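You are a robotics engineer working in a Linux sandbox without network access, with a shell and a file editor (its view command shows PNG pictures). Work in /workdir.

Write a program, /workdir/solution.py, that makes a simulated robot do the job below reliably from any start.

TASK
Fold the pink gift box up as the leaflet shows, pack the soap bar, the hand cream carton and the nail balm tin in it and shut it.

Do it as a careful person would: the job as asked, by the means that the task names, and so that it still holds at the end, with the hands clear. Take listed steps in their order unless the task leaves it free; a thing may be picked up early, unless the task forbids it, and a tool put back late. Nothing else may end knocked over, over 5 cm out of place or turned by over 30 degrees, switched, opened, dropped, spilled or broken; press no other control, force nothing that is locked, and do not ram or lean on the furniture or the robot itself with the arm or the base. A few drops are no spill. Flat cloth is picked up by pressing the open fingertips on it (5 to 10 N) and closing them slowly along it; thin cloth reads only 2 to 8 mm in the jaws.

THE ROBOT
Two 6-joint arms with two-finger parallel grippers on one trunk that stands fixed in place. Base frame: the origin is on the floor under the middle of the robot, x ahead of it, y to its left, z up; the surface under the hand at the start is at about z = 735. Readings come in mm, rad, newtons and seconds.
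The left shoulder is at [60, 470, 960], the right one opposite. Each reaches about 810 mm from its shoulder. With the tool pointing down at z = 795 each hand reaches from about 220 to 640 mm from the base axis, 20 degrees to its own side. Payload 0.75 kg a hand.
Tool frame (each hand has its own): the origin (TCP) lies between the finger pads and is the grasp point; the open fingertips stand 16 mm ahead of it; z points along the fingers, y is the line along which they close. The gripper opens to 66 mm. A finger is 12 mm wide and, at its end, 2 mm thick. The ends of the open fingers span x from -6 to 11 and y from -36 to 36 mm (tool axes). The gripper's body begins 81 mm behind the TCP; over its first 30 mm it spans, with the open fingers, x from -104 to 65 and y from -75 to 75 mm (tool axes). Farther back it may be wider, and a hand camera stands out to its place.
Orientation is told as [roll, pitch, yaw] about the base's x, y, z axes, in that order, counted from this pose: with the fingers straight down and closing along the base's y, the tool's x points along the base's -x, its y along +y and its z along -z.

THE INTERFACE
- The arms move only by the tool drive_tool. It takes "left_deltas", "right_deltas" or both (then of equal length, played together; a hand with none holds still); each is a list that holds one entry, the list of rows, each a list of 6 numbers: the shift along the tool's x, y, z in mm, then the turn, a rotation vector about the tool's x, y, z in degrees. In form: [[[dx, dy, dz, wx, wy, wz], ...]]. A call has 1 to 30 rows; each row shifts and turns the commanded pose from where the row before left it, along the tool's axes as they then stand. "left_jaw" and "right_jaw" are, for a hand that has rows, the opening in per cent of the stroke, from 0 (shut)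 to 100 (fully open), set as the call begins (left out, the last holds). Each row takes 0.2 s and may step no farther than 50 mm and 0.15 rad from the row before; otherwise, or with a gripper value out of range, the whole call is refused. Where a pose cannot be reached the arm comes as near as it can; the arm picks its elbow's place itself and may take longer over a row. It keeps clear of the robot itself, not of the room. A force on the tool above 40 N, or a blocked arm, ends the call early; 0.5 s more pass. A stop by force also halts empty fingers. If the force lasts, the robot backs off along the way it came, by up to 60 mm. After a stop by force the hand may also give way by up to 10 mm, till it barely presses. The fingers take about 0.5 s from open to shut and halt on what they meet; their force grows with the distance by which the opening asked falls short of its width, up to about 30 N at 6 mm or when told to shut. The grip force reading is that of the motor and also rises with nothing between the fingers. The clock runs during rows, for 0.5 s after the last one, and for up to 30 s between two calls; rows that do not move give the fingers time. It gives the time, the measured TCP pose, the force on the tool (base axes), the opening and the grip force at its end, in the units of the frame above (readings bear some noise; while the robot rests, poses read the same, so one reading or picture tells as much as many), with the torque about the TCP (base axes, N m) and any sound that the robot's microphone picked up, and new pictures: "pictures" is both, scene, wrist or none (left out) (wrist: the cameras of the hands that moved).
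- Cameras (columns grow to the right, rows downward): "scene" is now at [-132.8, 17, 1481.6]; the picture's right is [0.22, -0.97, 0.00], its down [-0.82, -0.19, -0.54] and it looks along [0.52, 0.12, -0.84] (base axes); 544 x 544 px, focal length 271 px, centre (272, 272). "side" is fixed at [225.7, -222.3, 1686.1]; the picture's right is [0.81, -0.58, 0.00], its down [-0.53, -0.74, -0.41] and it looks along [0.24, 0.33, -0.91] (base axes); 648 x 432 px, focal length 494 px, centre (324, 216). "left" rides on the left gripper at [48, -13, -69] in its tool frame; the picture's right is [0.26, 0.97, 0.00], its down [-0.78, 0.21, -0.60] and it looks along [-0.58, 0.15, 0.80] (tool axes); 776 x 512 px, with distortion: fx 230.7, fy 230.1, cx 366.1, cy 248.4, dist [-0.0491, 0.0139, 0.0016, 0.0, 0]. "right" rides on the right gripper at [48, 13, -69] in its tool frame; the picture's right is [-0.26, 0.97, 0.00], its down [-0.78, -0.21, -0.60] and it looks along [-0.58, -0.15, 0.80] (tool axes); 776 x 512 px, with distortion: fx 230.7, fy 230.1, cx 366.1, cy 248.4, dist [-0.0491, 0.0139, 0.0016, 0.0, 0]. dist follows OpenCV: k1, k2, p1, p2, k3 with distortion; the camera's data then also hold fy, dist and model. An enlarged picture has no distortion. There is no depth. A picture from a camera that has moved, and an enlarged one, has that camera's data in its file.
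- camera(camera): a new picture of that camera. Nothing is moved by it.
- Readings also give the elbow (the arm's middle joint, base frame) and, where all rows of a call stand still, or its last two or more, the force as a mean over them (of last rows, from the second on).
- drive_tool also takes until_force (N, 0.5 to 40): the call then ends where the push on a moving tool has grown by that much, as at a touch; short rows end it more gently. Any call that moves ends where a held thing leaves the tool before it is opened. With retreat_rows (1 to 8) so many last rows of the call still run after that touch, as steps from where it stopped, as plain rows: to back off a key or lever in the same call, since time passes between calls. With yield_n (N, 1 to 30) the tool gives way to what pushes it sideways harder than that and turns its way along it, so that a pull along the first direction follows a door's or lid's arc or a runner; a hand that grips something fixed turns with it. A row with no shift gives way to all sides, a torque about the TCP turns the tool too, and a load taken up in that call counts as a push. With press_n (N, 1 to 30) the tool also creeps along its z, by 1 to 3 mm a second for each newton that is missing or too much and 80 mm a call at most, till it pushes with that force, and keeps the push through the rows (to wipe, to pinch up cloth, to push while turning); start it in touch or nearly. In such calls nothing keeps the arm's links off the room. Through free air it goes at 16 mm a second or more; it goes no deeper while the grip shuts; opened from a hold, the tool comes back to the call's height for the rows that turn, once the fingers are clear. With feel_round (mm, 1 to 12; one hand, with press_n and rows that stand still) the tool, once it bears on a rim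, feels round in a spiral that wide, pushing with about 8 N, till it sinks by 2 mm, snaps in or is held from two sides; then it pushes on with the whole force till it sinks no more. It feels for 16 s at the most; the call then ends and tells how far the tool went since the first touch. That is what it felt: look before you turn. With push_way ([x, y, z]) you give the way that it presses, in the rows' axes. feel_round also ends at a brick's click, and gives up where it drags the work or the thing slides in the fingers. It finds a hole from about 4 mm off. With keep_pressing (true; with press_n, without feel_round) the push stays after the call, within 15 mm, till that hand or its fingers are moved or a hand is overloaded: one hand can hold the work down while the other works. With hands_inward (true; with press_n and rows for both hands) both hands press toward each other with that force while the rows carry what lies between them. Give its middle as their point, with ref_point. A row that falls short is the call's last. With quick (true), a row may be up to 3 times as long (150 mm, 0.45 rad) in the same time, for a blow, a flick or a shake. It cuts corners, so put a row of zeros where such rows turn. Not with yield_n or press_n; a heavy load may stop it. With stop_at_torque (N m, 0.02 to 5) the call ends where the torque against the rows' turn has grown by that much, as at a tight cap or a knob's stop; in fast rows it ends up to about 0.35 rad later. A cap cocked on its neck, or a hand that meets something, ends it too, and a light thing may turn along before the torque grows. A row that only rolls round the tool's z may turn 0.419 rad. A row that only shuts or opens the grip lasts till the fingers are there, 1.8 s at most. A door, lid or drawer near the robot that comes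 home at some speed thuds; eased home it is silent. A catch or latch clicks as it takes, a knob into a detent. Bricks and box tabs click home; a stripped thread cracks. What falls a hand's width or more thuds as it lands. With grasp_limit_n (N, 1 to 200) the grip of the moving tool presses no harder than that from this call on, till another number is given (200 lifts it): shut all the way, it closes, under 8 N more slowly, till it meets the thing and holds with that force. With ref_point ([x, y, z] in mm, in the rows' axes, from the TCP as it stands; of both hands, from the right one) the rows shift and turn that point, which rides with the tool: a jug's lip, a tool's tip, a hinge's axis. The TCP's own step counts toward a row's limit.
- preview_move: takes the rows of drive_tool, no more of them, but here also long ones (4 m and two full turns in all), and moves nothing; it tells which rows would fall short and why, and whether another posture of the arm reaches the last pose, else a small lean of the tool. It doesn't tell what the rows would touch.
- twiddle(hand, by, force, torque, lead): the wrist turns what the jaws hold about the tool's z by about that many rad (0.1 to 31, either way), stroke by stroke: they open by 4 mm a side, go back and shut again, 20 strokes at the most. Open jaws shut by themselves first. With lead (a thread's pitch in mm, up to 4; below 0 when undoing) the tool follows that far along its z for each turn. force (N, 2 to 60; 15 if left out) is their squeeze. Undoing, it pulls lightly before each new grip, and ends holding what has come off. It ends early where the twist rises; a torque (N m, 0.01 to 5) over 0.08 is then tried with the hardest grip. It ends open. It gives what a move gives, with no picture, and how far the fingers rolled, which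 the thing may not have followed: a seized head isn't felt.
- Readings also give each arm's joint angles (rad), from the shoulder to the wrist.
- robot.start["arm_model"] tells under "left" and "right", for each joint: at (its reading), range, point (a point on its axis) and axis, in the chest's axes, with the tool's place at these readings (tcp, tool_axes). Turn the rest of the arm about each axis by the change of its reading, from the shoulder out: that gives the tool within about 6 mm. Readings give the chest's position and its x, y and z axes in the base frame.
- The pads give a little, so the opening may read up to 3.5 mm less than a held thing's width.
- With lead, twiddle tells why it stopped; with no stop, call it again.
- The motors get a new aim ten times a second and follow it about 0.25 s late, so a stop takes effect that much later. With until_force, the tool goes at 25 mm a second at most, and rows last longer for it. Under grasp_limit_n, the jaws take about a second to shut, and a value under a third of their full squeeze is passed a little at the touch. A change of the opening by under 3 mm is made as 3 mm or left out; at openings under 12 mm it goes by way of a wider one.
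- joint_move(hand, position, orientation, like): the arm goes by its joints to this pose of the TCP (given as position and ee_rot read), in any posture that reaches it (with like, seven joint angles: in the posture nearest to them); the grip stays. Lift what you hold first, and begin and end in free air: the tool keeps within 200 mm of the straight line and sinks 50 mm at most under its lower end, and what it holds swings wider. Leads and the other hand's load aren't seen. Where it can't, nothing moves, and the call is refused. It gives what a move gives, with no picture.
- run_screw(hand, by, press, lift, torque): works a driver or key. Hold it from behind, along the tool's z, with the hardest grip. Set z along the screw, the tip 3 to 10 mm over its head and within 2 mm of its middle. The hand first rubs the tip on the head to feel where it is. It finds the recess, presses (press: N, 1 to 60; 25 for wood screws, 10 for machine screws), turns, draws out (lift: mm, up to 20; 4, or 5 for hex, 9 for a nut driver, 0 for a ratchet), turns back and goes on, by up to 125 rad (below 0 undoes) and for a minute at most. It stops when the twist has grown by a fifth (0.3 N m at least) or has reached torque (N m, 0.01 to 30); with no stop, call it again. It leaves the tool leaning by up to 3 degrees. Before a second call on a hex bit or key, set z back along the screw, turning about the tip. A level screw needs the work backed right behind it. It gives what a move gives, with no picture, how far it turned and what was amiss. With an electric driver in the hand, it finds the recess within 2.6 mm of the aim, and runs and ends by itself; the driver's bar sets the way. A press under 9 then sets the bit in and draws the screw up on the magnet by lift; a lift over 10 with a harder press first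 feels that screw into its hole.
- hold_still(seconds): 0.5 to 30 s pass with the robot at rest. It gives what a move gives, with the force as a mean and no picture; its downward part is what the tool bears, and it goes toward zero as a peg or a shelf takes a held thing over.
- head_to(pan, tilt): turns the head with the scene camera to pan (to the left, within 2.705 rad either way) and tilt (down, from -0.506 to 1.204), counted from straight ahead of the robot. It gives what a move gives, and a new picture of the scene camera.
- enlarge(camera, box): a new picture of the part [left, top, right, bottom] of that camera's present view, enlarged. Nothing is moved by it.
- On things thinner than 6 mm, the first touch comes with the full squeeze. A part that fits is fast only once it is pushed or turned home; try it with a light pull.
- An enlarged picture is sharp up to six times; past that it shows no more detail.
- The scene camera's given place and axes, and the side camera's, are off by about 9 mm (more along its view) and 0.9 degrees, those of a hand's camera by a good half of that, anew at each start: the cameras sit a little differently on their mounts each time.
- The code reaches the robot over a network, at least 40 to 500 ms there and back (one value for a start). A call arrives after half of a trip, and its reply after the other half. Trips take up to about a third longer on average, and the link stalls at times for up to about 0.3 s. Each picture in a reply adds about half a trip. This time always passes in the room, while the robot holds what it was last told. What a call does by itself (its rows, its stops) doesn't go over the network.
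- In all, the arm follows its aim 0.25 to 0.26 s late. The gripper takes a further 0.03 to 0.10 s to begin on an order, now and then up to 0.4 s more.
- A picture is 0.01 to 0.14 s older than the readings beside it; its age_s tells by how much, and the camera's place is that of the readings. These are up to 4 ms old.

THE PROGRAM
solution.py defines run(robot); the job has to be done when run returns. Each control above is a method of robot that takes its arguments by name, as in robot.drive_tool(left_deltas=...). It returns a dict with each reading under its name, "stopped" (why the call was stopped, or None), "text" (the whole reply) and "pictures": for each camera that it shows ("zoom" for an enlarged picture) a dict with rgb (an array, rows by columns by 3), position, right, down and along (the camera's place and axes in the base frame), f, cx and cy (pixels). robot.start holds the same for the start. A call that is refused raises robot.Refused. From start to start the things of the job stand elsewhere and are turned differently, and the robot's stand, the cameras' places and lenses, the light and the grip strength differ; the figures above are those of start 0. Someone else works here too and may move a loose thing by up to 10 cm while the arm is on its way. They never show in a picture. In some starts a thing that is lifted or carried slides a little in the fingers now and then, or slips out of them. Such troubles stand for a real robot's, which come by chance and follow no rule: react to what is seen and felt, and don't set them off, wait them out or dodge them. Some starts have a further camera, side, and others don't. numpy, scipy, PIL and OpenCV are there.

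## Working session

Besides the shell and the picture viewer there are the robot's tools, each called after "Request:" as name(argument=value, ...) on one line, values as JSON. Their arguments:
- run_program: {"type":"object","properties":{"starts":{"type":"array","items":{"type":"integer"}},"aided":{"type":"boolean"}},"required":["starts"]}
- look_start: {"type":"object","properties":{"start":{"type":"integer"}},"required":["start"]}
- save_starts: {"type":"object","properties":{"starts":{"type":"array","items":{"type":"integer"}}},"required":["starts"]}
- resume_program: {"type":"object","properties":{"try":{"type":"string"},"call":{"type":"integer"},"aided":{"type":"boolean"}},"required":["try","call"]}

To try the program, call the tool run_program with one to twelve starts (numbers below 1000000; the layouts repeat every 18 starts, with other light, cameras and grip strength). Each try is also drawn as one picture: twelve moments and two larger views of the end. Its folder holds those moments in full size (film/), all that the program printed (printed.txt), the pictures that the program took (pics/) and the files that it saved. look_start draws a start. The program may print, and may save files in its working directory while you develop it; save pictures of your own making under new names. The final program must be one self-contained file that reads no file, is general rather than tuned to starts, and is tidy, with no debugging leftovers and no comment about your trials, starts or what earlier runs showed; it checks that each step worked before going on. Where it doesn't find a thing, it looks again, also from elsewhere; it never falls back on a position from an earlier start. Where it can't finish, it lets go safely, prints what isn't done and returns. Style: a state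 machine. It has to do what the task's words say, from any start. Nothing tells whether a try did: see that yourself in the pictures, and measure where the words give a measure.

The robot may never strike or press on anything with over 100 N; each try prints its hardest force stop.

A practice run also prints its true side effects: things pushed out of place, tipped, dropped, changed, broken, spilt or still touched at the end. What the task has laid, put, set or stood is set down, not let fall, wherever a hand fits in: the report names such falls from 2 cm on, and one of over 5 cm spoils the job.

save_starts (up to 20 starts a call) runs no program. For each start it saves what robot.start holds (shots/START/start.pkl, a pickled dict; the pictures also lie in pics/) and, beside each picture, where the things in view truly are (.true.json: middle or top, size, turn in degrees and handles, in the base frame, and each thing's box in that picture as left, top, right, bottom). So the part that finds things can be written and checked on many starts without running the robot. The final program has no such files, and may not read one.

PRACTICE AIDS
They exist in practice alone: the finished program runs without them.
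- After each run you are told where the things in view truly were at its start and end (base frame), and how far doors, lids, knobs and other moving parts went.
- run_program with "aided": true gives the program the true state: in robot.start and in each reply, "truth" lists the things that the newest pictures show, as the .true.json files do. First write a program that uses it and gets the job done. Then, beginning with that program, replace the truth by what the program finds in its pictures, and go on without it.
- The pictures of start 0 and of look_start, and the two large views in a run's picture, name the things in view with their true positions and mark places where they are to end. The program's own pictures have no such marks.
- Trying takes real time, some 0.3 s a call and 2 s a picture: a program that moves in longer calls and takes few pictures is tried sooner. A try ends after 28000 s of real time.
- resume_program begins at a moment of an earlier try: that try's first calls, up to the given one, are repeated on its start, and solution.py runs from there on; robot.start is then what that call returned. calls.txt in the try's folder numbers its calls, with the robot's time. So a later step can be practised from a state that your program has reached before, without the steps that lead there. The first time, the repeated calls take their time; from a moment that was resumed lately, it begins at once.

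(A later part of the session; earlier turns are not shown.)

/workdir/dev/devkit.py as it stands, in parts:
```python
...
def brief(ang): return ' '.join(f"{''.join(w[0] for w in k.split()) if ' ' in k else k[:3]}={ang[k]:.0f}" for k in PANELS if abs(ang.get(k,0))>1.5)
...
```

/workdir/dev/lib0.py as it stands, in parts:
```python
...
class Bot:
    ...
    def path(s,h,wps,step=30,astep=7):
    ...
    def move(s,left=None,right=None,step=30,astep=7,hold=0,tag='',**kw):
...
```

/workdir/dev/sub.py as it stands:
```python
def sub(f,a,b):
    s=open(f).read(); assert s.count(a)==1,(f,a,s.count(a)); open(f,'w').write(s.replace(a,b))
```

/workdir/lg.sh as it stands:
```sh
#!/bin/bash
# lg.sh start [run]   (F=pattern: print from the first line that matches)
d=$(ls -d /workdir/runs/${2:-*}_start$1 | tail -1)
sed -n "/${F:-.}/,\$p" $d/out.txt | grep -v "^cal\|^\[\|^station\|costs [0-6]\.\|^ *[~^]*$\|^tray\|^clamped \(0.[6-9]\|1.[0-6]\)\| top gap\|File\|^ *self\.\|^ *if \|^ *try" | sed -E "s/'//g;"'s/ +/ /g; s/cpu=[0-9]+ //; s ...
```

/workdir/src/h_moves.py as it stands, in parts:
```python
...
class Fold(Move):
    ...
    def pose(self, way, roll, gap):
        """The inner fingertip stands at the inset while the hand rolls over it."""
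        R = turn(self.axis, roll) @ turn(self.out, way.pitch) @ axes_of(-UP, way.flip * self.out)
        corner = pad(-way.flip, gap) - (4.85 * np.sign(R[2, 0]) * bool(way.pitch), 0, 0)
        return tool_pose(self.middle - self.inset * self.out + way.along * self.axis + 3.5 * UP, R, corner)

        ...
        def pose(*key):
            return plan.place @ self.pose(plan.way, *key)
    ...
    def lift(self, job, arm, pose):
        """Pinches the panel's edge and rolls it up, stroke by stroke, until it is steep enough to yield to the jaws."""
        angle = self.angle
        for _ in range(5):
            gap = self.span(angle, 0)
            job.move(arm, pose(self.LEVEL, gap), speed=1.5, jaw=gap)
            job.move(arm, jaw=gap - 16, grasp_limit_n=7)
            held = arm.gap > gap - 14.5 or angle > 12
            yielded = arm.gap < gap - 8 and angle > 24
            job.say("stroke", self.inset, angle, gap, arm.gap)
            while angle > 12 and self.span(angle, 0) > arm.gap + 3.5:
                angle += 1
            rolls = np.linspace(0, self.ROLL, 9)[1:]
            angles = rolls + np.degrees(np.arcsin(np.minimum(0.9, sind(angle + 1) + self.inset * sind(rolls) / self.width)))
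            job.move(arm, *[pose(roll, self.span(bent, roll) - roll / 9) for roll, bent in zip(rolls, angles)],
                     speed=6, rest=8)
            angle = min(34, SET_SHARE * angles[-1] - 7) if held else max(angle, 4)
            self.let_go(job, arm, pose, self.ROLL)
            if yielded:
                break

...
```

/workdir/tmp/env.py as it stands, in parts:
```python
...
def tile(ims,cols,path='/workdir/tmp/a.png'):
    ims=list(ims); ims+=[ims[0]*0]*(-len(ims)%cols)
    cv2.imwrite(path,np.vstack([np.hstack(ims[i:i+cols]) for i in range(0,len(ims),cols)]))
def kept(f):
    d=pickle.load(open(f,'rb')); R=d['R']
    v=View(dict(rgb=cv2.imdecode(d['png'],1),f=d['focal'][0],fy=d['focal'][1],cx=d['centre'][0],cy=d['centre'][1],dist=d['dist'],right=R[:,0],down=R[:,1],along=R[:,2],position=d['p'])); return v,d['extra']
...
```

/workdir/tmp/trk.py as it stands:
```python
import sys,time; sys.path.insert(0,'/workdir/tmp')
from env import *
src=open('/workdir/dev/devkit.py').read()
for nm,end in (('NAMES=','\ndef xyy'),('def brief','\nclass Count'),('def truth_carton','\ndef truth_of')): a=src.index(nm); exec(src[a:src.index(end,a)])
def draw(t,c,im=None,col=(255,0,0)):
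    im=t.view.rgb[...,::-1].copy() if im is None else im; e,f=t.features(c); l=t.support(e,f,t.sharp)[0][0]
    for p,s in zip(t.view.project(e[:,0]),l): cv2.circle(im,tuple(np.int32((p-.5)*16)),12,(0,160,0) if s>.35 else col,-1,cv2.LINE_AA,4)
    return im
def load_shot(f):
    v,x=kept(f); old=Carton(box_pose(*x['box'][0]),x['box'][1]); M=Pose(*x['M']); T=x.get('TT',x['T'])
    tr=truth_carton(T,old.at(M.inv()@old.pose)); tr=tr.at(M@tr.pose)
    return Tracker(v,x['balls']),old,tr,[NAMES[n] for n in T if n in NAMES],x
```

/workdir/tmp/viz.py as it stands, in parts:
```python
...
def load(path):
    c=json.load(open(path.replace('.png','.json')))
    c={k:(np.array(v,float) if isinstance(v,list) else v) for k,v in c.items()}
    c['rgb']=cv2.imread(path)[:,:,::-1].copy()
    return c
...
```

```bash
cd /workdir && python3 - <<'E'
import sys; sys.path.insert(0,'dev')
from sub import sub
sub('src/h_moves.py','job.move(arm, pose(self.LEVEL, gap), speed=1.5, jaw=gap)','job.move(arm, pose(min(4, self.LEVEL + 0.35 * angle), gap), speed=1.5, jaw=gap)')
E
for s in 21 30; do echo "== $s"; F="raise the front" W=150 ./lg.sh $s 050 | grep -v "^ *scene\|search\|Runtime\|costs\|Traceb\|statetr\|TROUBLE.*stopped" | head -24; done
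```

```text
== 21
 283 move box left 0.0 [-88 0 37] [0.1 0]
 -> [0.8 3.3 0.3] 0.92 |
 293 raise front wall left 3.1 [-89 15 37] [0.1 -0.6]
 -> [0 -0.7 0.2] 0.89 fro=36 |
 307 bend front walls top right 1.4 {1} [-12 -133 49] [-0.2 0]
 307 pin left 0.2 [-60 84 7] [0.1 -0.2]
HALT 324 stopped in row 5 right hand: held thing left tool
 bent gap 6.8 F [2.6 -8 4.4] | [-1.9 -3  1] 0 fro=26 inn=4 lef=86 
 -> [-1.2 -2 -1.1] 0.90 rim=50 |
 335 roll front wall in right 0.0 [40 -129 63] [0 0]
 335 pin left 0.0 [-65 90 6] [0 0]
 335 pin left 0.6 [-70 -56 60] [0.3 0]
 pinched gap 29.7 F [1.7 1.5 3.4] | [0.4 22.6 2] 1 fro=-2 rim=142 rig=91 rfe=81
 hover 72 0.00 [0.1 21.7 3.2] err [1.1 -0.2 0.1]
TROUBLE 359 box is no longer where it was
 -> [-3.4 33.1 3.4] 0.84 fro=15 rim=84 |rfe=22
 367 raise front wall left 2.8 [-87 15 37] [0 -0.6]
 -> [4.5 0.6 0.2] 0.90 fro=27 rig=78 |
 381 roll front wall in right 0.9 [40 -108 60] [-0.3 0]
 381 pin left 0.0 [-65 90 6] [0 0]
 381 pin left 0.5 [-70 -56 60] [0.3 0]
HALT 398 stopped in row 1 right hand: force on tool passed its limit at 51 N 
 -> [6.5 11.9 6.9] 0.90 fro=35 lfe=93 rig=85 rfe=93 |rim=6 inn=-6
== 30
 291 move box left 0.0 [92 0 36] [-0.2 0]
 -> [1.3 3.1 0.3] 0.86 | err [1.4 0.3 0.2] 
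 302 raise front wall left 2.9 [91 0 36] [-0.1 -0.8]
 -> [1 -0.7 0.5] 0.84 fro=38 |
 316 move box left 0.3 [90 0 36] [-0.1 -0.3]
 -> [2.6 4 -0] 0.83 | err [1.5 0.6 0.2] 
 328 bend front walls top right 1.7 {1} [-20 -133 55] [0 0.2]
 328 pin left 0.2 [65 80 8] [-0 -0.3]
 hover 342 0.77 [1.7 -1.2 -0.1] err [1.2 1 0.3]
HALT 345 stopped in row 5 right hand: held thing left tool
 bent gap 8.0 F [0.6 -0.2 3.1] | [-0.1 -3.2 1] 0 fro=24 inn=2 lef=87 rig=83 
 -> [2.2 -3.4 0.3] 0.83 rim=51 | err [1 0.6 -0.1] 
 357 roll front wall in right 0.1 [40 -128 63] [0 0]
 357 pin left 0.2 [-66 80 8] [-0.1 -0.2]
 357 pin left 1.8 [-70 -56 60] [0.2 -0.1]
 pinched gap 13.3 F [1.8 2.5 1.7] | [3.5 3.8 3] 2 fro=-7 rim=159 inn=7 bac=2 lef=85 rig=83 
 hover 67 0.63 [-1.6 2.4 1.1] err [-4.9 -1.1 -1.5]
 -> [1 15.4 1.8] 0.86 fro=8 inn=8 |inn=7
 398 raise front wall right 6.8 [92 15 36] [-0.2 0.3]
 -> [1.1 -0.1 -0.2] 0.87 fro=21 inn=3 | err [1.2 0.8 0] 
 412 move box left 0.3 [92 0 36] [-0.2 -0.3]
 -> [2 -3.2 0.3] 0.90 |
 423 move box left 0.3 [92 0 36] [-0.2 0.2]
 -> [-2.4 2.1 1.8] 0.92 |
```

```bash
cd /workdir && cat > tmp/r1.py <<'E'
import sys; sys.path.insert(0,'/workdir/tmp')
from trk import *
ims=[]
for d in sorted(glob.glob('/workdir/runs/050_*')):
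    for f in sorted(glob.glob(d+'/look_*')):
        x=pickle.load(open(f,'rb'))['extra']
        if "wall's top" in x['what']:
            t,old,tr,names,x=load_shot(f); b=x['best'][1]
            print(d[-2:],'seen',round(b['front']),round(b['rim']+b['inner']),'true',brief({k:tr.angles[k] for k in names if 'back' not in k}))
    if d[-2:] in('21','30'):
        hs=[f for f in sorted(glob.glob(d+'/hover_*')) if 'roll' in pickle.load(open(f,'rb'))['extra']['what']]
        ims+=[kept(f)[0].rgb[200:,60:460,::-1] for f in hs[1:3]]
tile(ims,4)
E
python3 tmp/r1.py; for s in 18 19 20 22 24 25 26 27; do ./lg.sh $s 050 | grep "roll front wall in [lr]\|pinched" | sed -E 's/F \[.*\|//' | cut -c1-60 | paste - -; done
```

```text
18 seen 33 53 true fro=32 rim=52 inn=2 lef=85 rfe=87
19 seen 35 50 true fro=34 rim=49 rig=88 rfe=88
20 seen 39 44 true fro=37 rim=44 lef=88 rfe=88
21 seen 36 50 true rim=50 lef=86 rfe=87
22 seen 38 48 true rim=47
24 seen 36 51 true fro=35 rim=50 lef=87 rfe=88
25 seen 37 51 true rim=50 lef=88
26 seen 33 47 true lef=89 rig=74
27 seen 34 52 true fro=33 rim=51 lef=87 rfe=88
30 seen 36 51 true rim=53 lef=89
 331 roll front wall in right 0.3 [40 -131 61] [-0.3 0]	 pinched gap 6.1  [-2.3 -0.9 1] 0 rim=76 inn=104 
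 342 roll front wall in right 0.3 [40 -132 62] [-0.3 0]	 pinched gap 5.9  [-1.7 -1.4 1] 0 rim=80 inn=100 
 321 roll front wall in right 0.3 [40 -133 63] [-0.3 0]	 pinched gap 6.1  [-0.8 -1  1] 0 rim=75 inn=105 
 405 roll front wall in right 0.2 [40 -128 65] [0 0]	 pinched gap 6.1  [-5  -2.9 1] 0 rim=82 inn=98 
 344 roll front wall in right 0.3 [40 -130 63] [-0.3 0]	 pinched gap 6.1  [-0.9 -1.8 1] 0 rim=83 inn=97 
 338 roll front wall in right 0.1 [40 -127 65] [0 0]	 pinched gap 6.0  [-3.1 -2.3 1] 0 rim=84 inn=97 
 429 roll front wall in right 2.6 [-40 -137 57] [0 0]	 pinched gap 6.0  [-2.5 -0.1 1] 0 rim=75 inn=106 
 350 roll front wall in right 0.3 [40 -131 61] [-0.3 0]	 pinched gap 6.0  [-1  -0.8 1] 0 rim=83 inn=98 
```

View /workdir/tmp/a.png

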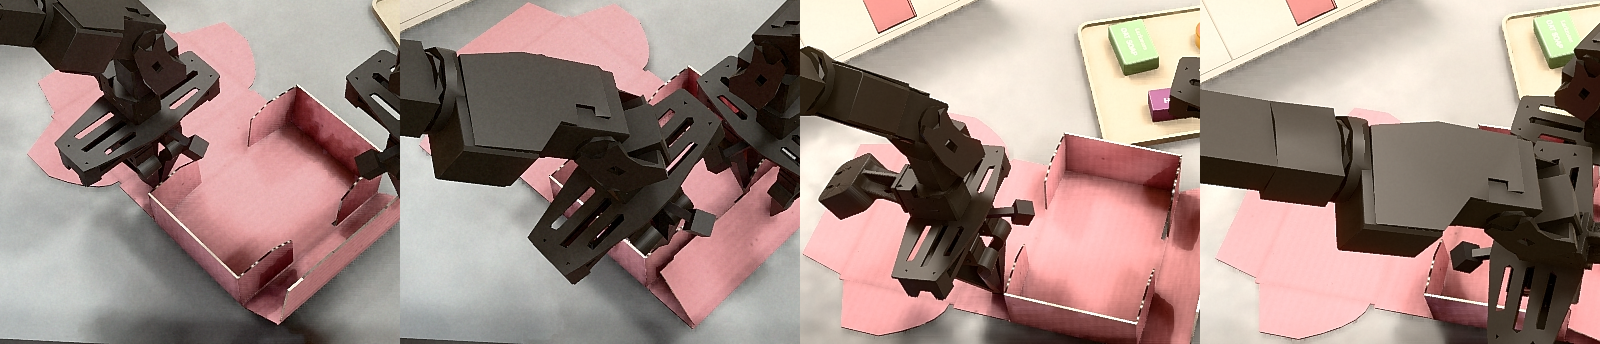

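```bash
cd /workdir && sed -n '389,399p' runs/050_start21/calls.txt | cut -c1-150; for s in 19 22 26; do echo "== $s"; F="fold the flap" W=150 ./lg.sh $s 050 | grep -v "^ *scene\|search\|Runtime\|Traceb\|statetr\|TROUBLE.*stopped\|^ hand\|gripped\|seated\|picks\|pack\|strokes" | sed -E 's/F \[[^]]*\] \|//' | sed -n '4,5p;/shut lid [lr]/,$p' | head -17; done
```

```text
389 949.5 s enlarge
390 951.7 s drive_tool
391 953.3 s drive_tool
392 955.5 s drive_tool
393 956.6 s drive_tool
394 957.8 s drive_tool
395 958.8 s drive_tool
396 960.1 s drive_tool
397 961.3 s drive_tool
398 962.3 s drive_tool
399 963.9 s drive_tool
== 19
 -> [2.6 1.4 0.6] 0.85 |fla=4 lbe=-9
 649 set box upright left 0.4 [-86 32 65] [0 -0.6]
 773 shut lid left 0.8 [0 222 65] [0 -0.3]
 773 pin right 1.9 [75 -29 59] [-0.6 0.4]
 773 tuck flap in right 0.5 [0 -97 86] [0 0.3]
 upright gap 0.0  [-0.5 -1.6 1] 0 bac=87 lid=4 fla=42 lw=95 rw=95
 ajar gap 0.0  [-0.5 -1.6 1] 0 bac=90 lid=53 fla=42 lw=95 rw=103
 ready gap 59.6  [-1.1 -2.9 1] 0 bac=90 lid=55 fla=42 lw=95 rw=95
 in gap 59.6  [-0.4 -0.8 1] 0 bac=84 lid=60 fla=79 lw=95 rw=95
 off gap 59.6  [-0.4 -2.2 1] 0 bac=90 lid=71 fla=20 lw=95 rw=95
 -> [0.2 1.4 -0] 0.80 bac=82 lid=51 fla=22 | err [1.2 3.4 0] fla=4
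shut lid costs inf
TROUBLE 818 no hand can shut lid
 -> [-0.1 0.1 0] 0.82 | err [1.1 3.4 0] fla=3
shut lid costs inf
TROUBLE 823 no hand can shut lid
 -> [0 0 -0] 0.82 | err [1.1 3.5 0] fla=3
== 22
 -> [-0.4 -3.7 -0] 0.85 | err [0.7 1.3 0.2] 
 -> [0.1 -0 0] 0.86 | err [0.8 1.3 0.3] 
 735 shut lid left 2.1 [-20 223 64] [0 -0.3]
 735 pin right 1.7 [75 -29 55] [-0.7 0]
 735 tuck flap in right 1.9 [20 -99 85] [0 0.2]
 upright gap 0.0  [-0.2 -1  1] 0 bac=87 lid=4 fla=44 lw=95 rw=90
 ajar gap 0.0  [-0.7 -1.8 1] 0 bac=90 lid=54 fla=44 lw=95 rw=98
 hover 225 0.65 [-2.4 -6.1 -0] err [0.4 1.8 0.2]
 ready gap 59.8  [-0.7 -1.4 1] 0 bac=90 lid=52 fla=44 lw=95 
 in gap 59.8  [-0.2 -0.5 1] 0 bac=83 lid=57 fla=73 lw=95 rw=90
 off gap 59.8  [-0.2 -0.5 1] 0 bac=90 lid=69 fla=18 lw=95 
 -> [8 -4.5 19.8] 0.58 bac=85 lid=39 | err [1 5.8 -0.1] bac=3 lid=-14 fla=42 lbe=-5
 -> [0.1 -0.4 -0] 0.88 bac=80 lid=53 fla=9 | err [1.2 1.7 0.1] fla=3 lbe=-5
shut lid costs inf
TROUBLE 779 no hand can shut lid
 -> [-0 -0 -0] 0.88 | err [1.1 1.6 0.1] fla=3 lbe=-5
shut lid costs inf
== 26
 -> [0 -0.1 -0] 0.78 | err [0.3 1.2 0.2] rw=13
 -> [-0 0.1 0] 0.80 | err [0.3 1.2 0.2] rw=12
 787 shut lid left 0.9 [0 224 63] [0 -0.3]
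 787 pin right 2.4 [75 -36 60] [-0.8 0.4]
 787 tuck flap in right 4.6 [20 -96 83] [0 0.3]
 hover 522 0.83 [-0.7 2.9 0.9] err [0.8 1.1 0.4]
 upright gap 0.0  [-0.6 -1.2 1] 0 bac=89 lid=5 fla=48 lw=94 rw=96
 ajar gap 0.0  [-1.4 -1.8 1] 0 bac=90 lid=55 fla=48 lw=94 rw=100
 hover 165 0.61 [-1 -13.5 -2.4] err [-0.1 -9.3 -2]
TROUBLE 810 box is no longer where it was
 -> [-1.1 -0.2 0.8] 0.82 bac=46 lid=39 fla=65 | err [0.9 1.3 0.1] lid=4 fla=17 lbe=-3
shut lid costs 7.8
 822 shut lid left 0.7 [0 120 87] [0 -0.6]
 822 pin right 3.9 [75 -37 61] [-0.8 0.4]
 822 tuck flap in right 6.3 [20 -91 69] [0 0.3]
 hover 546 0.82 [-0.4 1.4 0.3] err [0.4 1.5 -0]
 upright gap 0.0  [-0.8 -1.6 1] 0 bac=88 lid=44 fla=48 lw=94 rw=96
```

```bash
cd /workdir && for s in 25 26; do W=150 ./lg.sh $s 050 | tail -8 | sed -E 's/F \[[^]]*\] \|//'; done; grep -n -i "flap" dev/prim.py | cut -c1-140 | head; grep -l "lid turns.* \(8[5-9]\|9[0-9]\)\(\.[0-9]\)\? at the end" -r runs --include=*.txt | head -3; grep -h "lid=\(8[5-9]\|9[0-9]\)" runs/0[0-4]*/out.txt runs/0[0-4]*/printed.txt 2>/dev/null | tail -5 | cut -c1-200
```

```text
 703 tuck flap in right 0.7 [0 -96 81] [0 0.3]
 upright gap 0.0  [-0  -0.7 1] 0 bac=88 lid=4 fla=48 lw=95 rw=94
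 ajar gap 0.0  [-0  -0.7 1] 0 bac=90 lid=55 fla=48 lw=95 rw=106
 ready gap 59.6  [0.6 -1.6 1] 0 bac=90 lid=56 fla=48 lw=95 rw=94
 in gap 59.6  [-0.1 -0.9 1] 0 bac=90 lid=55 fla=97 lw=95 rw=94
 off gap 59.6  [0.6 -0.2 1] 0 bac=90 lid=75 fla=99 lw=94 rw=94
 -> [-0.3 -1 -0.4] 0.82 bac=90 lid=90 fla=90 lbe=81 lw=88 | err [0 1.1 0.1] lid=-3 lbe=-9 lw=-6
END 742 1717.8 161.7
 upright gap 0.0  [-0.8 -1.6 1] 0 bac=88 lid=44 fla=48 lw=94 rw=96
 ajar gap 0.0  [-0.8 -1.6 1] 0 bac=90 lid=55 fla=48 lw=94 rw=96
 hover 164 0.45 [0.4 -9.5 -1.2] err [-0.1 -6.3 -1.2]
 ready gap 60.0  [0.3 -3.2 1] 0 bac=90 lid=63 fla=48 lw=94 rw=96
 in gap 59.8  [1.1 1  1] 0 bac=90 lid=62 fla=100 rw=96
 off gap 60.0  [0.5 1.8 1] 0 bac=88 lid=83 fla=95 lw=94 rw=96
 -> [1.1 4 0.5] 0.71 bac=90 lid=90 fla=89 lbe=78 lw=102 rbe=78 | err [0.9 1.2 0.1] lid=-5 fla=3 lbe=-11 lw=8 rbe=-11
END 862 1940.3 189.6
165:    p=team(m,build,FLAT_SPOTS,('floor','front','rim','inner','back','lid','left wing','right wing','flap'),name); arm=p.arm
209:BACK_FLAT=('floor','back','lid','left wing','right wing','flap')
309:        turns=[c.bent({'back':84,name:a,'flap':-10*(a>140)}) for a in A]
316:        return plans,[Stage(st,(name,'flap','lid')) for st in [c.bent({'back':b}) for b in backs]+turns]
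332:def bend_flap(m,top=100):
337:        turns=[c.bent({'back':b,'flap':a}) for b,a in ((75,0),(62,28),(b0+3,55),(b0,78),(b0,top),(b0,58),(b0,58))]
341:                poses=[clamp(st,'flap',(x,248),(0,-1),pitch,-flip) for st in turns]
343:                poses=fork_lift(c,'flap',(x-21*np.tan(np.radians(pitch)),269.3),turn(c.pose.R[:,0],15)@poses[0].R,flip,GAP,backs)+poses
345:        return plans,[Stage(st,('flap',)) for st in [c.bent({'back':b}) for b in backs]+turns]
346:    p=team(m,build,FRONT_SPOTS,('floor',),'flap'); arm=p.arm
 | ([330.0, 62.0, 736.0], -67.0, 0) fro=90 rim=87 inn=92 bac=90 lid=93 fla=87 lef=89 lbe=90 lw=93 rbe=90 rw=94
 | ([330.0, 62.0, 736.0], -67.0, 0) fro=90 rim=87 inn=92 bac=90 lid=93 fla=87 lef=89 lbe=90 lw=93 rbe=90 rw=94
 | ([330.0, 62.0, 736.0], -67.0, 0) fro=90 rim=87 inn=92 bac=90 lid=93 fla=87 lef=89 lbe=90 lw=93 rig=89 rw=94
free | moved [-1.9 -4.1] 0.6 tilt 0 fro=90 rim=87 inn=92 bac=90 lid=93 fla=87 lef=89 lfe=90 lbe=90 lw=93 rig=89 rfe=88 rbe=86 rw=94
later | moved [0. 0.] 0.0 tilt 0 fro=90 rim=87 inn=92 bac=90 lid=93 fla=87 lef=89 lfe=90 lbe=90 lw=93 rig=89 rfe=88 rbe=86 rw=94
```

```bash
cd /workdir && ls && wc -l src/*.py dev/*.py && cat mk.sh lg.sh dry.sh
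```

```text
__pycache__
dev
dry.sh
drysum.py
lg.sh
mk.sh
old
pics
runs
sheet.py
shots
solution.py
src
start0
tmp
   161 src/a_base.py
   142 src/b_arm.py
   102 src/c_motion.py
    53 src/d_finger.py
   143 src/e_box.py
   282 src/f_plan.py
   191 src/g_scene.py
   466 src/h_moves.py
   105 src/i_pack.py
   180 src/j_track.py
   138 src/k_watch.py
    83 src/l_find.py
   245 src/m_job.py
   123 dev/devkit.py
     4 dev/e1.py
     4 dev/e2.py
    39 dev/fake.py
    34 dev/kin.py
    51 dev/lib0.py
   526 dev/prim.py
     2 dev/sub.py
  3074 total
#!/bin/bash
# mk.sh experiment.py [checkpoint.pkl]
cat src/[a-z]_*.py dev/devkit.py $1 > solution.py
if [ -n "$2" ]; then python3 -c "
import base64,sys,re
f='$2'; n=re.search(r'_(\d+)\.pkl',f).group(1)
print('CK=',base64.b64encode(open(f,'rb').read())); print('CKN=',n); print(f,'call',n,file=sys.stderr)" >> solution.py; fi
python3 -m py_compile solution.py
#!/bin/bash
# lg.sh start [run]   (F=pattern: print from the first line that matches)
d=$(ls -d /workdir/runs/${2:-*}_start$1 | tail -1)
sed -n "/${F:-.}/,\$p" $d/out.txt | grep -v "^cal\|^\[\|^station\|costs [0-6]\.\|^ *[~^]*$\|^tray\|^clamped \(0.[6-9]\|1.[0-6]\)\| top gap\|File\|^ *self\.\|^ *if \|^ *try" | sed -E "s/'//g;"'s/ +/ /g; s/cpu=[0-9]+ //; s/ t=[0-9]+//; s/\[ /[/g; s/ \]/]/g; s/ \[\]//; s/ \{\}//; s/array//g; s/\(the readings.*//; s/; the commanded.*//; s/(along|pitch|flip): //g; s/ the / /g; s/([0-9])\.([], ])/\1\2/g; s/[(),]//g; s/(fro|rim|inn|lfe|lbe|rfe|rbe)=(8[5-9]|9[0-2]) ?//g; s/(lef|rig)=(89|90) ?//g; s/-> moved/->/; s/\| err \[-?0[.0-9]* -?0[.0-9]* -?0[.0-5]*\] ?/|/; s/hold box down/pin/' | awk '/^stroke/{printf "%s%s/%s ",(p?"":"strokes(" $2 ") "),$4,$5;p=1;next}{p=0;print}' | cut -c1-${W:-190}
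#!/bin/bash
export OMP_NUM_THREADS=1 OPENBLAS_NUM_THREADS=1
echo ${@:-$(seq 0 17)} | tr ' ' '\n' | xargs -P2 -I{} timeout 900 python3 /workdir/dev/fake.py {}
```

```bash
cd /workdir && cat src/m_job.py
```

```text
# ---------------------------------------------------------------- doing one step

FEW_STATIONS, ALL_STATIONS = ([box_pose(*station) for station in product(
    range(267, 451, 12 * step), range(-84, 421, 16 * step), range(-172, 21, 8 * step))] for step in (2, 1))
EASY, DRAG_COST, HOPELESS = 7.0, 3.0, 40.0


class Worker(Finder):
    """Does a move where the box lies, or first drags the box to a place that suits the move better."""

    def __init__(self, robot):
        super().__init__(robot)
        self.home, self.tries, self.alarmed = None, Counter(), False

    def attempt(self, *moves):
        """Does the easiest of the moves, or a drag in its stead, and looks at the outcome."""
        cost, plans, move = min(((*self.team(move, self.carton.pose, HOPELESS), move) for move in moves),
                                key=lambda choice: choice[0])
        self.say(move.what, "costs", round(cost, 1))
        cost += HOPELESS * self.is_trapped()
        if cost > EASY and any(self.carton.angles[wall] > 60 for wall in SIDES):
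            plans = self.find_station(move, FEW_STATIONS, min(cost - DRAG_COST, HOPELESS)) or plans \
                or self.find_station(move, ALL_STATIONS, HOPELESS)
        if not plans:
            raise Trouble(f"no hand can {move.what}")
        self.report(plans)
        self.tries[plans[0].move.what] += 1
        self.guesses = [outcome.at(self.carton.pose @ outcome.pose) for outcome in plans[0].move.outcomes] + [self.carton]
        plans[0].move.perform(self, *plans)
        self.alarmed = False
        self.step_back(plans[0].arm)

    def step_back(self, first):
        self.park(first, self.other(first))
        self.look()
        if self.carton.angles["lid"] < 70:
            self.find_things()

    def let_go(self):
        """Lets go of whatever the hands hold and backs them off; gives the higher hand."""
        arms = sorted(self.arms.values(), key=lambda arm: -arm.true_pose()(TIP)[2])
        for arm in arms:
            pose, arm.laden = arm.true_pose(), False
            if pose(TIP)[2] < TABLE + 180:
                self.move(arm, jaw=max(arm.gap + 8, 16), push=NO_PUSH, rest=3, grasp_limit_n=FULL_GRIP)
                self.move(arm, drawn_back(pose, 35).shifted(25 * UP), speed=8)
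        return arms[0]

    def is_trapped(self):
        """Whether the tray lies on the blank."""
        return bool(self.tray.pose) and self.tray.solid().distance(self.carton.points()) < 2

    def crowding(self, points, margin):
        """For each fixture and for the table's edge, how many of the points come within the margin."""
        return np.array([(fixture.distances(points) < margin).sum() for fixture in self.fixtures.values()]
                        + [(on_grid(self.brink, points[points[:, 2] < TABLE + 8]) < margin).sum()])

    def find_station(self, move, stations, limit):
        """The plan for dragging the box to a near place where the move costs less than the limit."""
        points, best, patience = self.box.points()[::3], [], 150
        tray = self.carton.pose.inv() @ self.tray.pose if self.is_trapped() else None
        twists = np.array([self.home.twist_to(place) for place in stations])
        tolls = (twists[:, :3] ** 2).sum(1) / 130 ** 2 + 0.7 * twists[:, 5] ** 2
        for i in np.argsort(tolls):
            toll, place = tolls[i], stations[i]
            if toll >= limit or not patience:
                break
            if self.free(place(points[::8])) < 8 or self.crowding(place(points), 8).any():
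                continue
            patience -= bool(best)
            cost = toll + self.team(move, place, limit - toll)[0]
            lane = cost < limit and self.find_lane(points, place)
            if lane:
                extra, plans = self.team(drag(self.box, lane, tray), self.carton.pose, min(HOPELESS, (limit - cost) / 0.2))
                if plans:
                    limit, best = cost + 0.2 * extra - 0.7, plans
                    self.say("station", xyy(place), round(toll, 1), round(cost - toll, 1), round(extra, 1), len(stations))
        return best

    def find_lane(self, points, goal):
        """Places in the box frame that lead to the goal, along which the box runs into nothing."""
        here = self.carton.pose
        twist, shares = here.twist_to(goal), np.linspace(0, 1, 11)
        for hub, haste in product((60, 220, -100), (1, 2.5, 0.4)):
            hub = hub * Y_AXIS
            lane = [tool_pose(here(hub) + (goal(hub) - here(hub)) * share, rot(twist[3:] * share ** haste) @ here.R, hub)
                    for share in shares]
            if (np.diff([self.crowding(place(points), 4) for place in lane], axis=0) <= 0).all():
                return [here.inv() @ place for place in lane]
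        return None

    def approach(self, plan, load=()):
        """Takes a hand to the start of a plan. The plan follows the box if that has shifted a little meanwhile."""
        self.travel(plan.arm, plan.path[0], None if len(load) else plan.way.gaps[0], load)
        tracker = self.tracker(self.carton)
        if len(tracker.features(self.carton)[0]) > 70:
            found = tracker.refine(tracker.slide(self.carton), [])
            shift = np.linalg.norm((found.pose @ plan.way.poses[1]).p - plan.poses[1].p)
            self.hovered(tracker, found, shift)
            if shift < 8 and tracker.agreement(found) > 0.45:
                self.carton = max((self.carton, found), key=tracker.score)
            elif not self.alarmed:
                self.alarmed = True
                raise Trouble("the box is no longer where it was")
        plan.place = self.carton.pose
        return plan.poses


# ---------------------------------------------------------------- the job

EARS = [f"{side} {end} ear" for side in SIDES for end in ("front", "back")]
WINGS = [f"{side} wing" for side in SIDES]


class Job(Worker):
    """The states of the job. Each does one step and returns the next state; it moves on once its result is seen."""

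    def short(self, names, angle):
        return [name for name in names if self.carton.angles[name] < angle]

    def survey(self):
        for arm in self.arms.values():
            arm.mount = find_mount(self.robot.start["pictures"][arm.side], arm.sign)[0]
            arm.errors = np.zeros_like(arm.errors)
        self.park(*self.arms.values())
        self.head_error = Pose()
        self.turn_head(0.05, 0.92)
        view = self.zoom(vec(560, 120, TABLE), 640)
        self.carton = Carton(find_blank(view)[0])
        self.fixtures["easel"] = Solid(find_easel(view)[0](EASEL))
        if not self.calibrate():
            raise Trouble("the cameras don't agree on the blank")
        self.home = self.carton.pose
        view = self.zoom(vec(560, 120, TABLE), 640)
        self.fixtures["easel"] = Solid(find_easel(view)[0](EASEL))
        self.brink = find_brink(view)
        self.find_things()
        return self.fold_side_walls

    def fold_side_walls(self):
        walls = self.short(SIDES, 78)
        if not walls:
            return self.fold_ears
        self.attempt(*[Fold(self.box, wall, 150, 27.5) for wall in walls])
        return self.fold_side_walls

    def fold_ears(self):
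        ears = self.short(EARS, 78)
        if not ears:
            return self.fold_front_wall
        self.attempt(*[Lead.swivel(self.box, ear, 148) for ear in ears])
        return self.fold_ears

    def fold_front_wall(self):
        angles = self.carton.angles
        if angles["front"] == 90 and (self.clicks or self.tries["roll the front wall in"] > 2):
            return self.fold_back_wall
        if angles["front"] < 22:
            self.attempt(Lead.tip_forward(self.box, 66))
        elif angles["rim"] + angles["inner"] < 25:
            self.attempt(Curl(self.box))
        else:
            self.attempt(Roll(self.box))
        return self.fold_front_wall

    def fold_back_wall(self):
        if self.carton.angles["floor"] > 25:
            return self.fold_wings_and_flap
        self.attempt(Lead.rock("fold the back wall", self.box, 86, 42))
        return self.fold_back_wall

    def fold_wings_and_flap(self):
        moves = [Fold(self.box, wing, 162, 34) for wing in self.short(WINGS, 88)] \
            or [Fold(self.box, flap, 107, 22) for flap in self.short(["flap"], 45)]
        if not moves:
            return self.set_upright
        self.attempt(*moves)
        return self.fold_wings_and_flap

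    def set_upright(self):
        if not self.carton.angles["floor"]:
            return self.pack_gifts
        self.attempt(Lead.rock("set the box upright", self.box, 0))
        return self.set_upright

    def is_packed(self, gift):
        """Whether a gift lies in the box, clear of where the lid's wings and flap go, as far as that could be mended."""
        if not gift.seat:
            return False
        corners = gift.seat(gift.corners)[:, :2]
        return np.abs(corners - np.clip(corners, *FLOOR_SPACE)).max() < 3.5 or self.tries["shift the " + gift.name] > 1

    def pack_gifts(self):
        for gift in self.gifts:
            if not gift.seen:
                self.seek(gift)
        gift = next((gift for gift in self.gifts if not self.is_packed(gift)), None)
        if not gift:
            return self.shut_lid
        self.tries["shift the " + gift.name] += bool(gift.seat)
        packed = [Solid(other.seat(other.corners)) for other in self.gifts if other.seat and other is not gift]
        shunned = self.carton.pose(inside_points(self.box, packed))
        picks = sorted((self.team(Pick(gift, side, shunned), gift.pose) for side in SIDES), key=lambda pick: pick[0])
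        self.say("picks", [(float(round(cost, 1)), plans and (plans[0].arm.side, plans[0].way.pitch)) for cost, plans in picks])
        moves = [Place(self.box, gift, plans[0], packed) for cost, plans in picks if cost < picks[0][0] + 3]
        if not moves:
            raise Trouble(f"no hand reaches the {gift.name}")
        self.attempt(*moves)
        return self.pack_gifts

    def shut_lid(self):
        self.attempt(Shut(self.box))
        if self.carton.angles["lid"] < 70:
            return self.pack_gifts
        return self.shut_lid if self.short(["back", "lid"], 82) else None


STEPS = {"survey": "finding the things", "fold_side_walls": "the side walls", "fold_ears": "the ears",
         "fold_front_wall": "the front wall", "fold_back_wall": "the back wall", "fold_wings_and_flap": "the lid's wings and flap",
         "set_upright": "setting the box upright", "pack_gifts": "packing the gifts", "shut_lid": "shutting the lid"}
MOST_VISITS, MOST_TROUBLES = 30, 7


def run(robot):
    job = Job(robot)
    state, trouble, visits, troubles = job.survey, None, Counter(), Counter()
    while state and visits[state] < MOST_VISITS and troubles[state] < MOST_TROUBLES:
        visits[state] += 1
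        try:
            if trouble and state != job.survey:
                job.step_back(job.let_go())
            state, trouble = state(), None
        except (Trouble, robot.Refused) as error:
            trouble = error
            troubles[state] += 1
    if state:
        with suppress(Trouble, robot.Refused):
            first = job.let_go()
            job.park(first, job.other(first))
        left = list(STEPS.values())[list(STEPS).index(state.__name__):]
        print(f"Not done: {', '.join(left)} ({trouble or 'a step kept failing'}).")
    else:
        print("The box is folded, packed and shut.")
```

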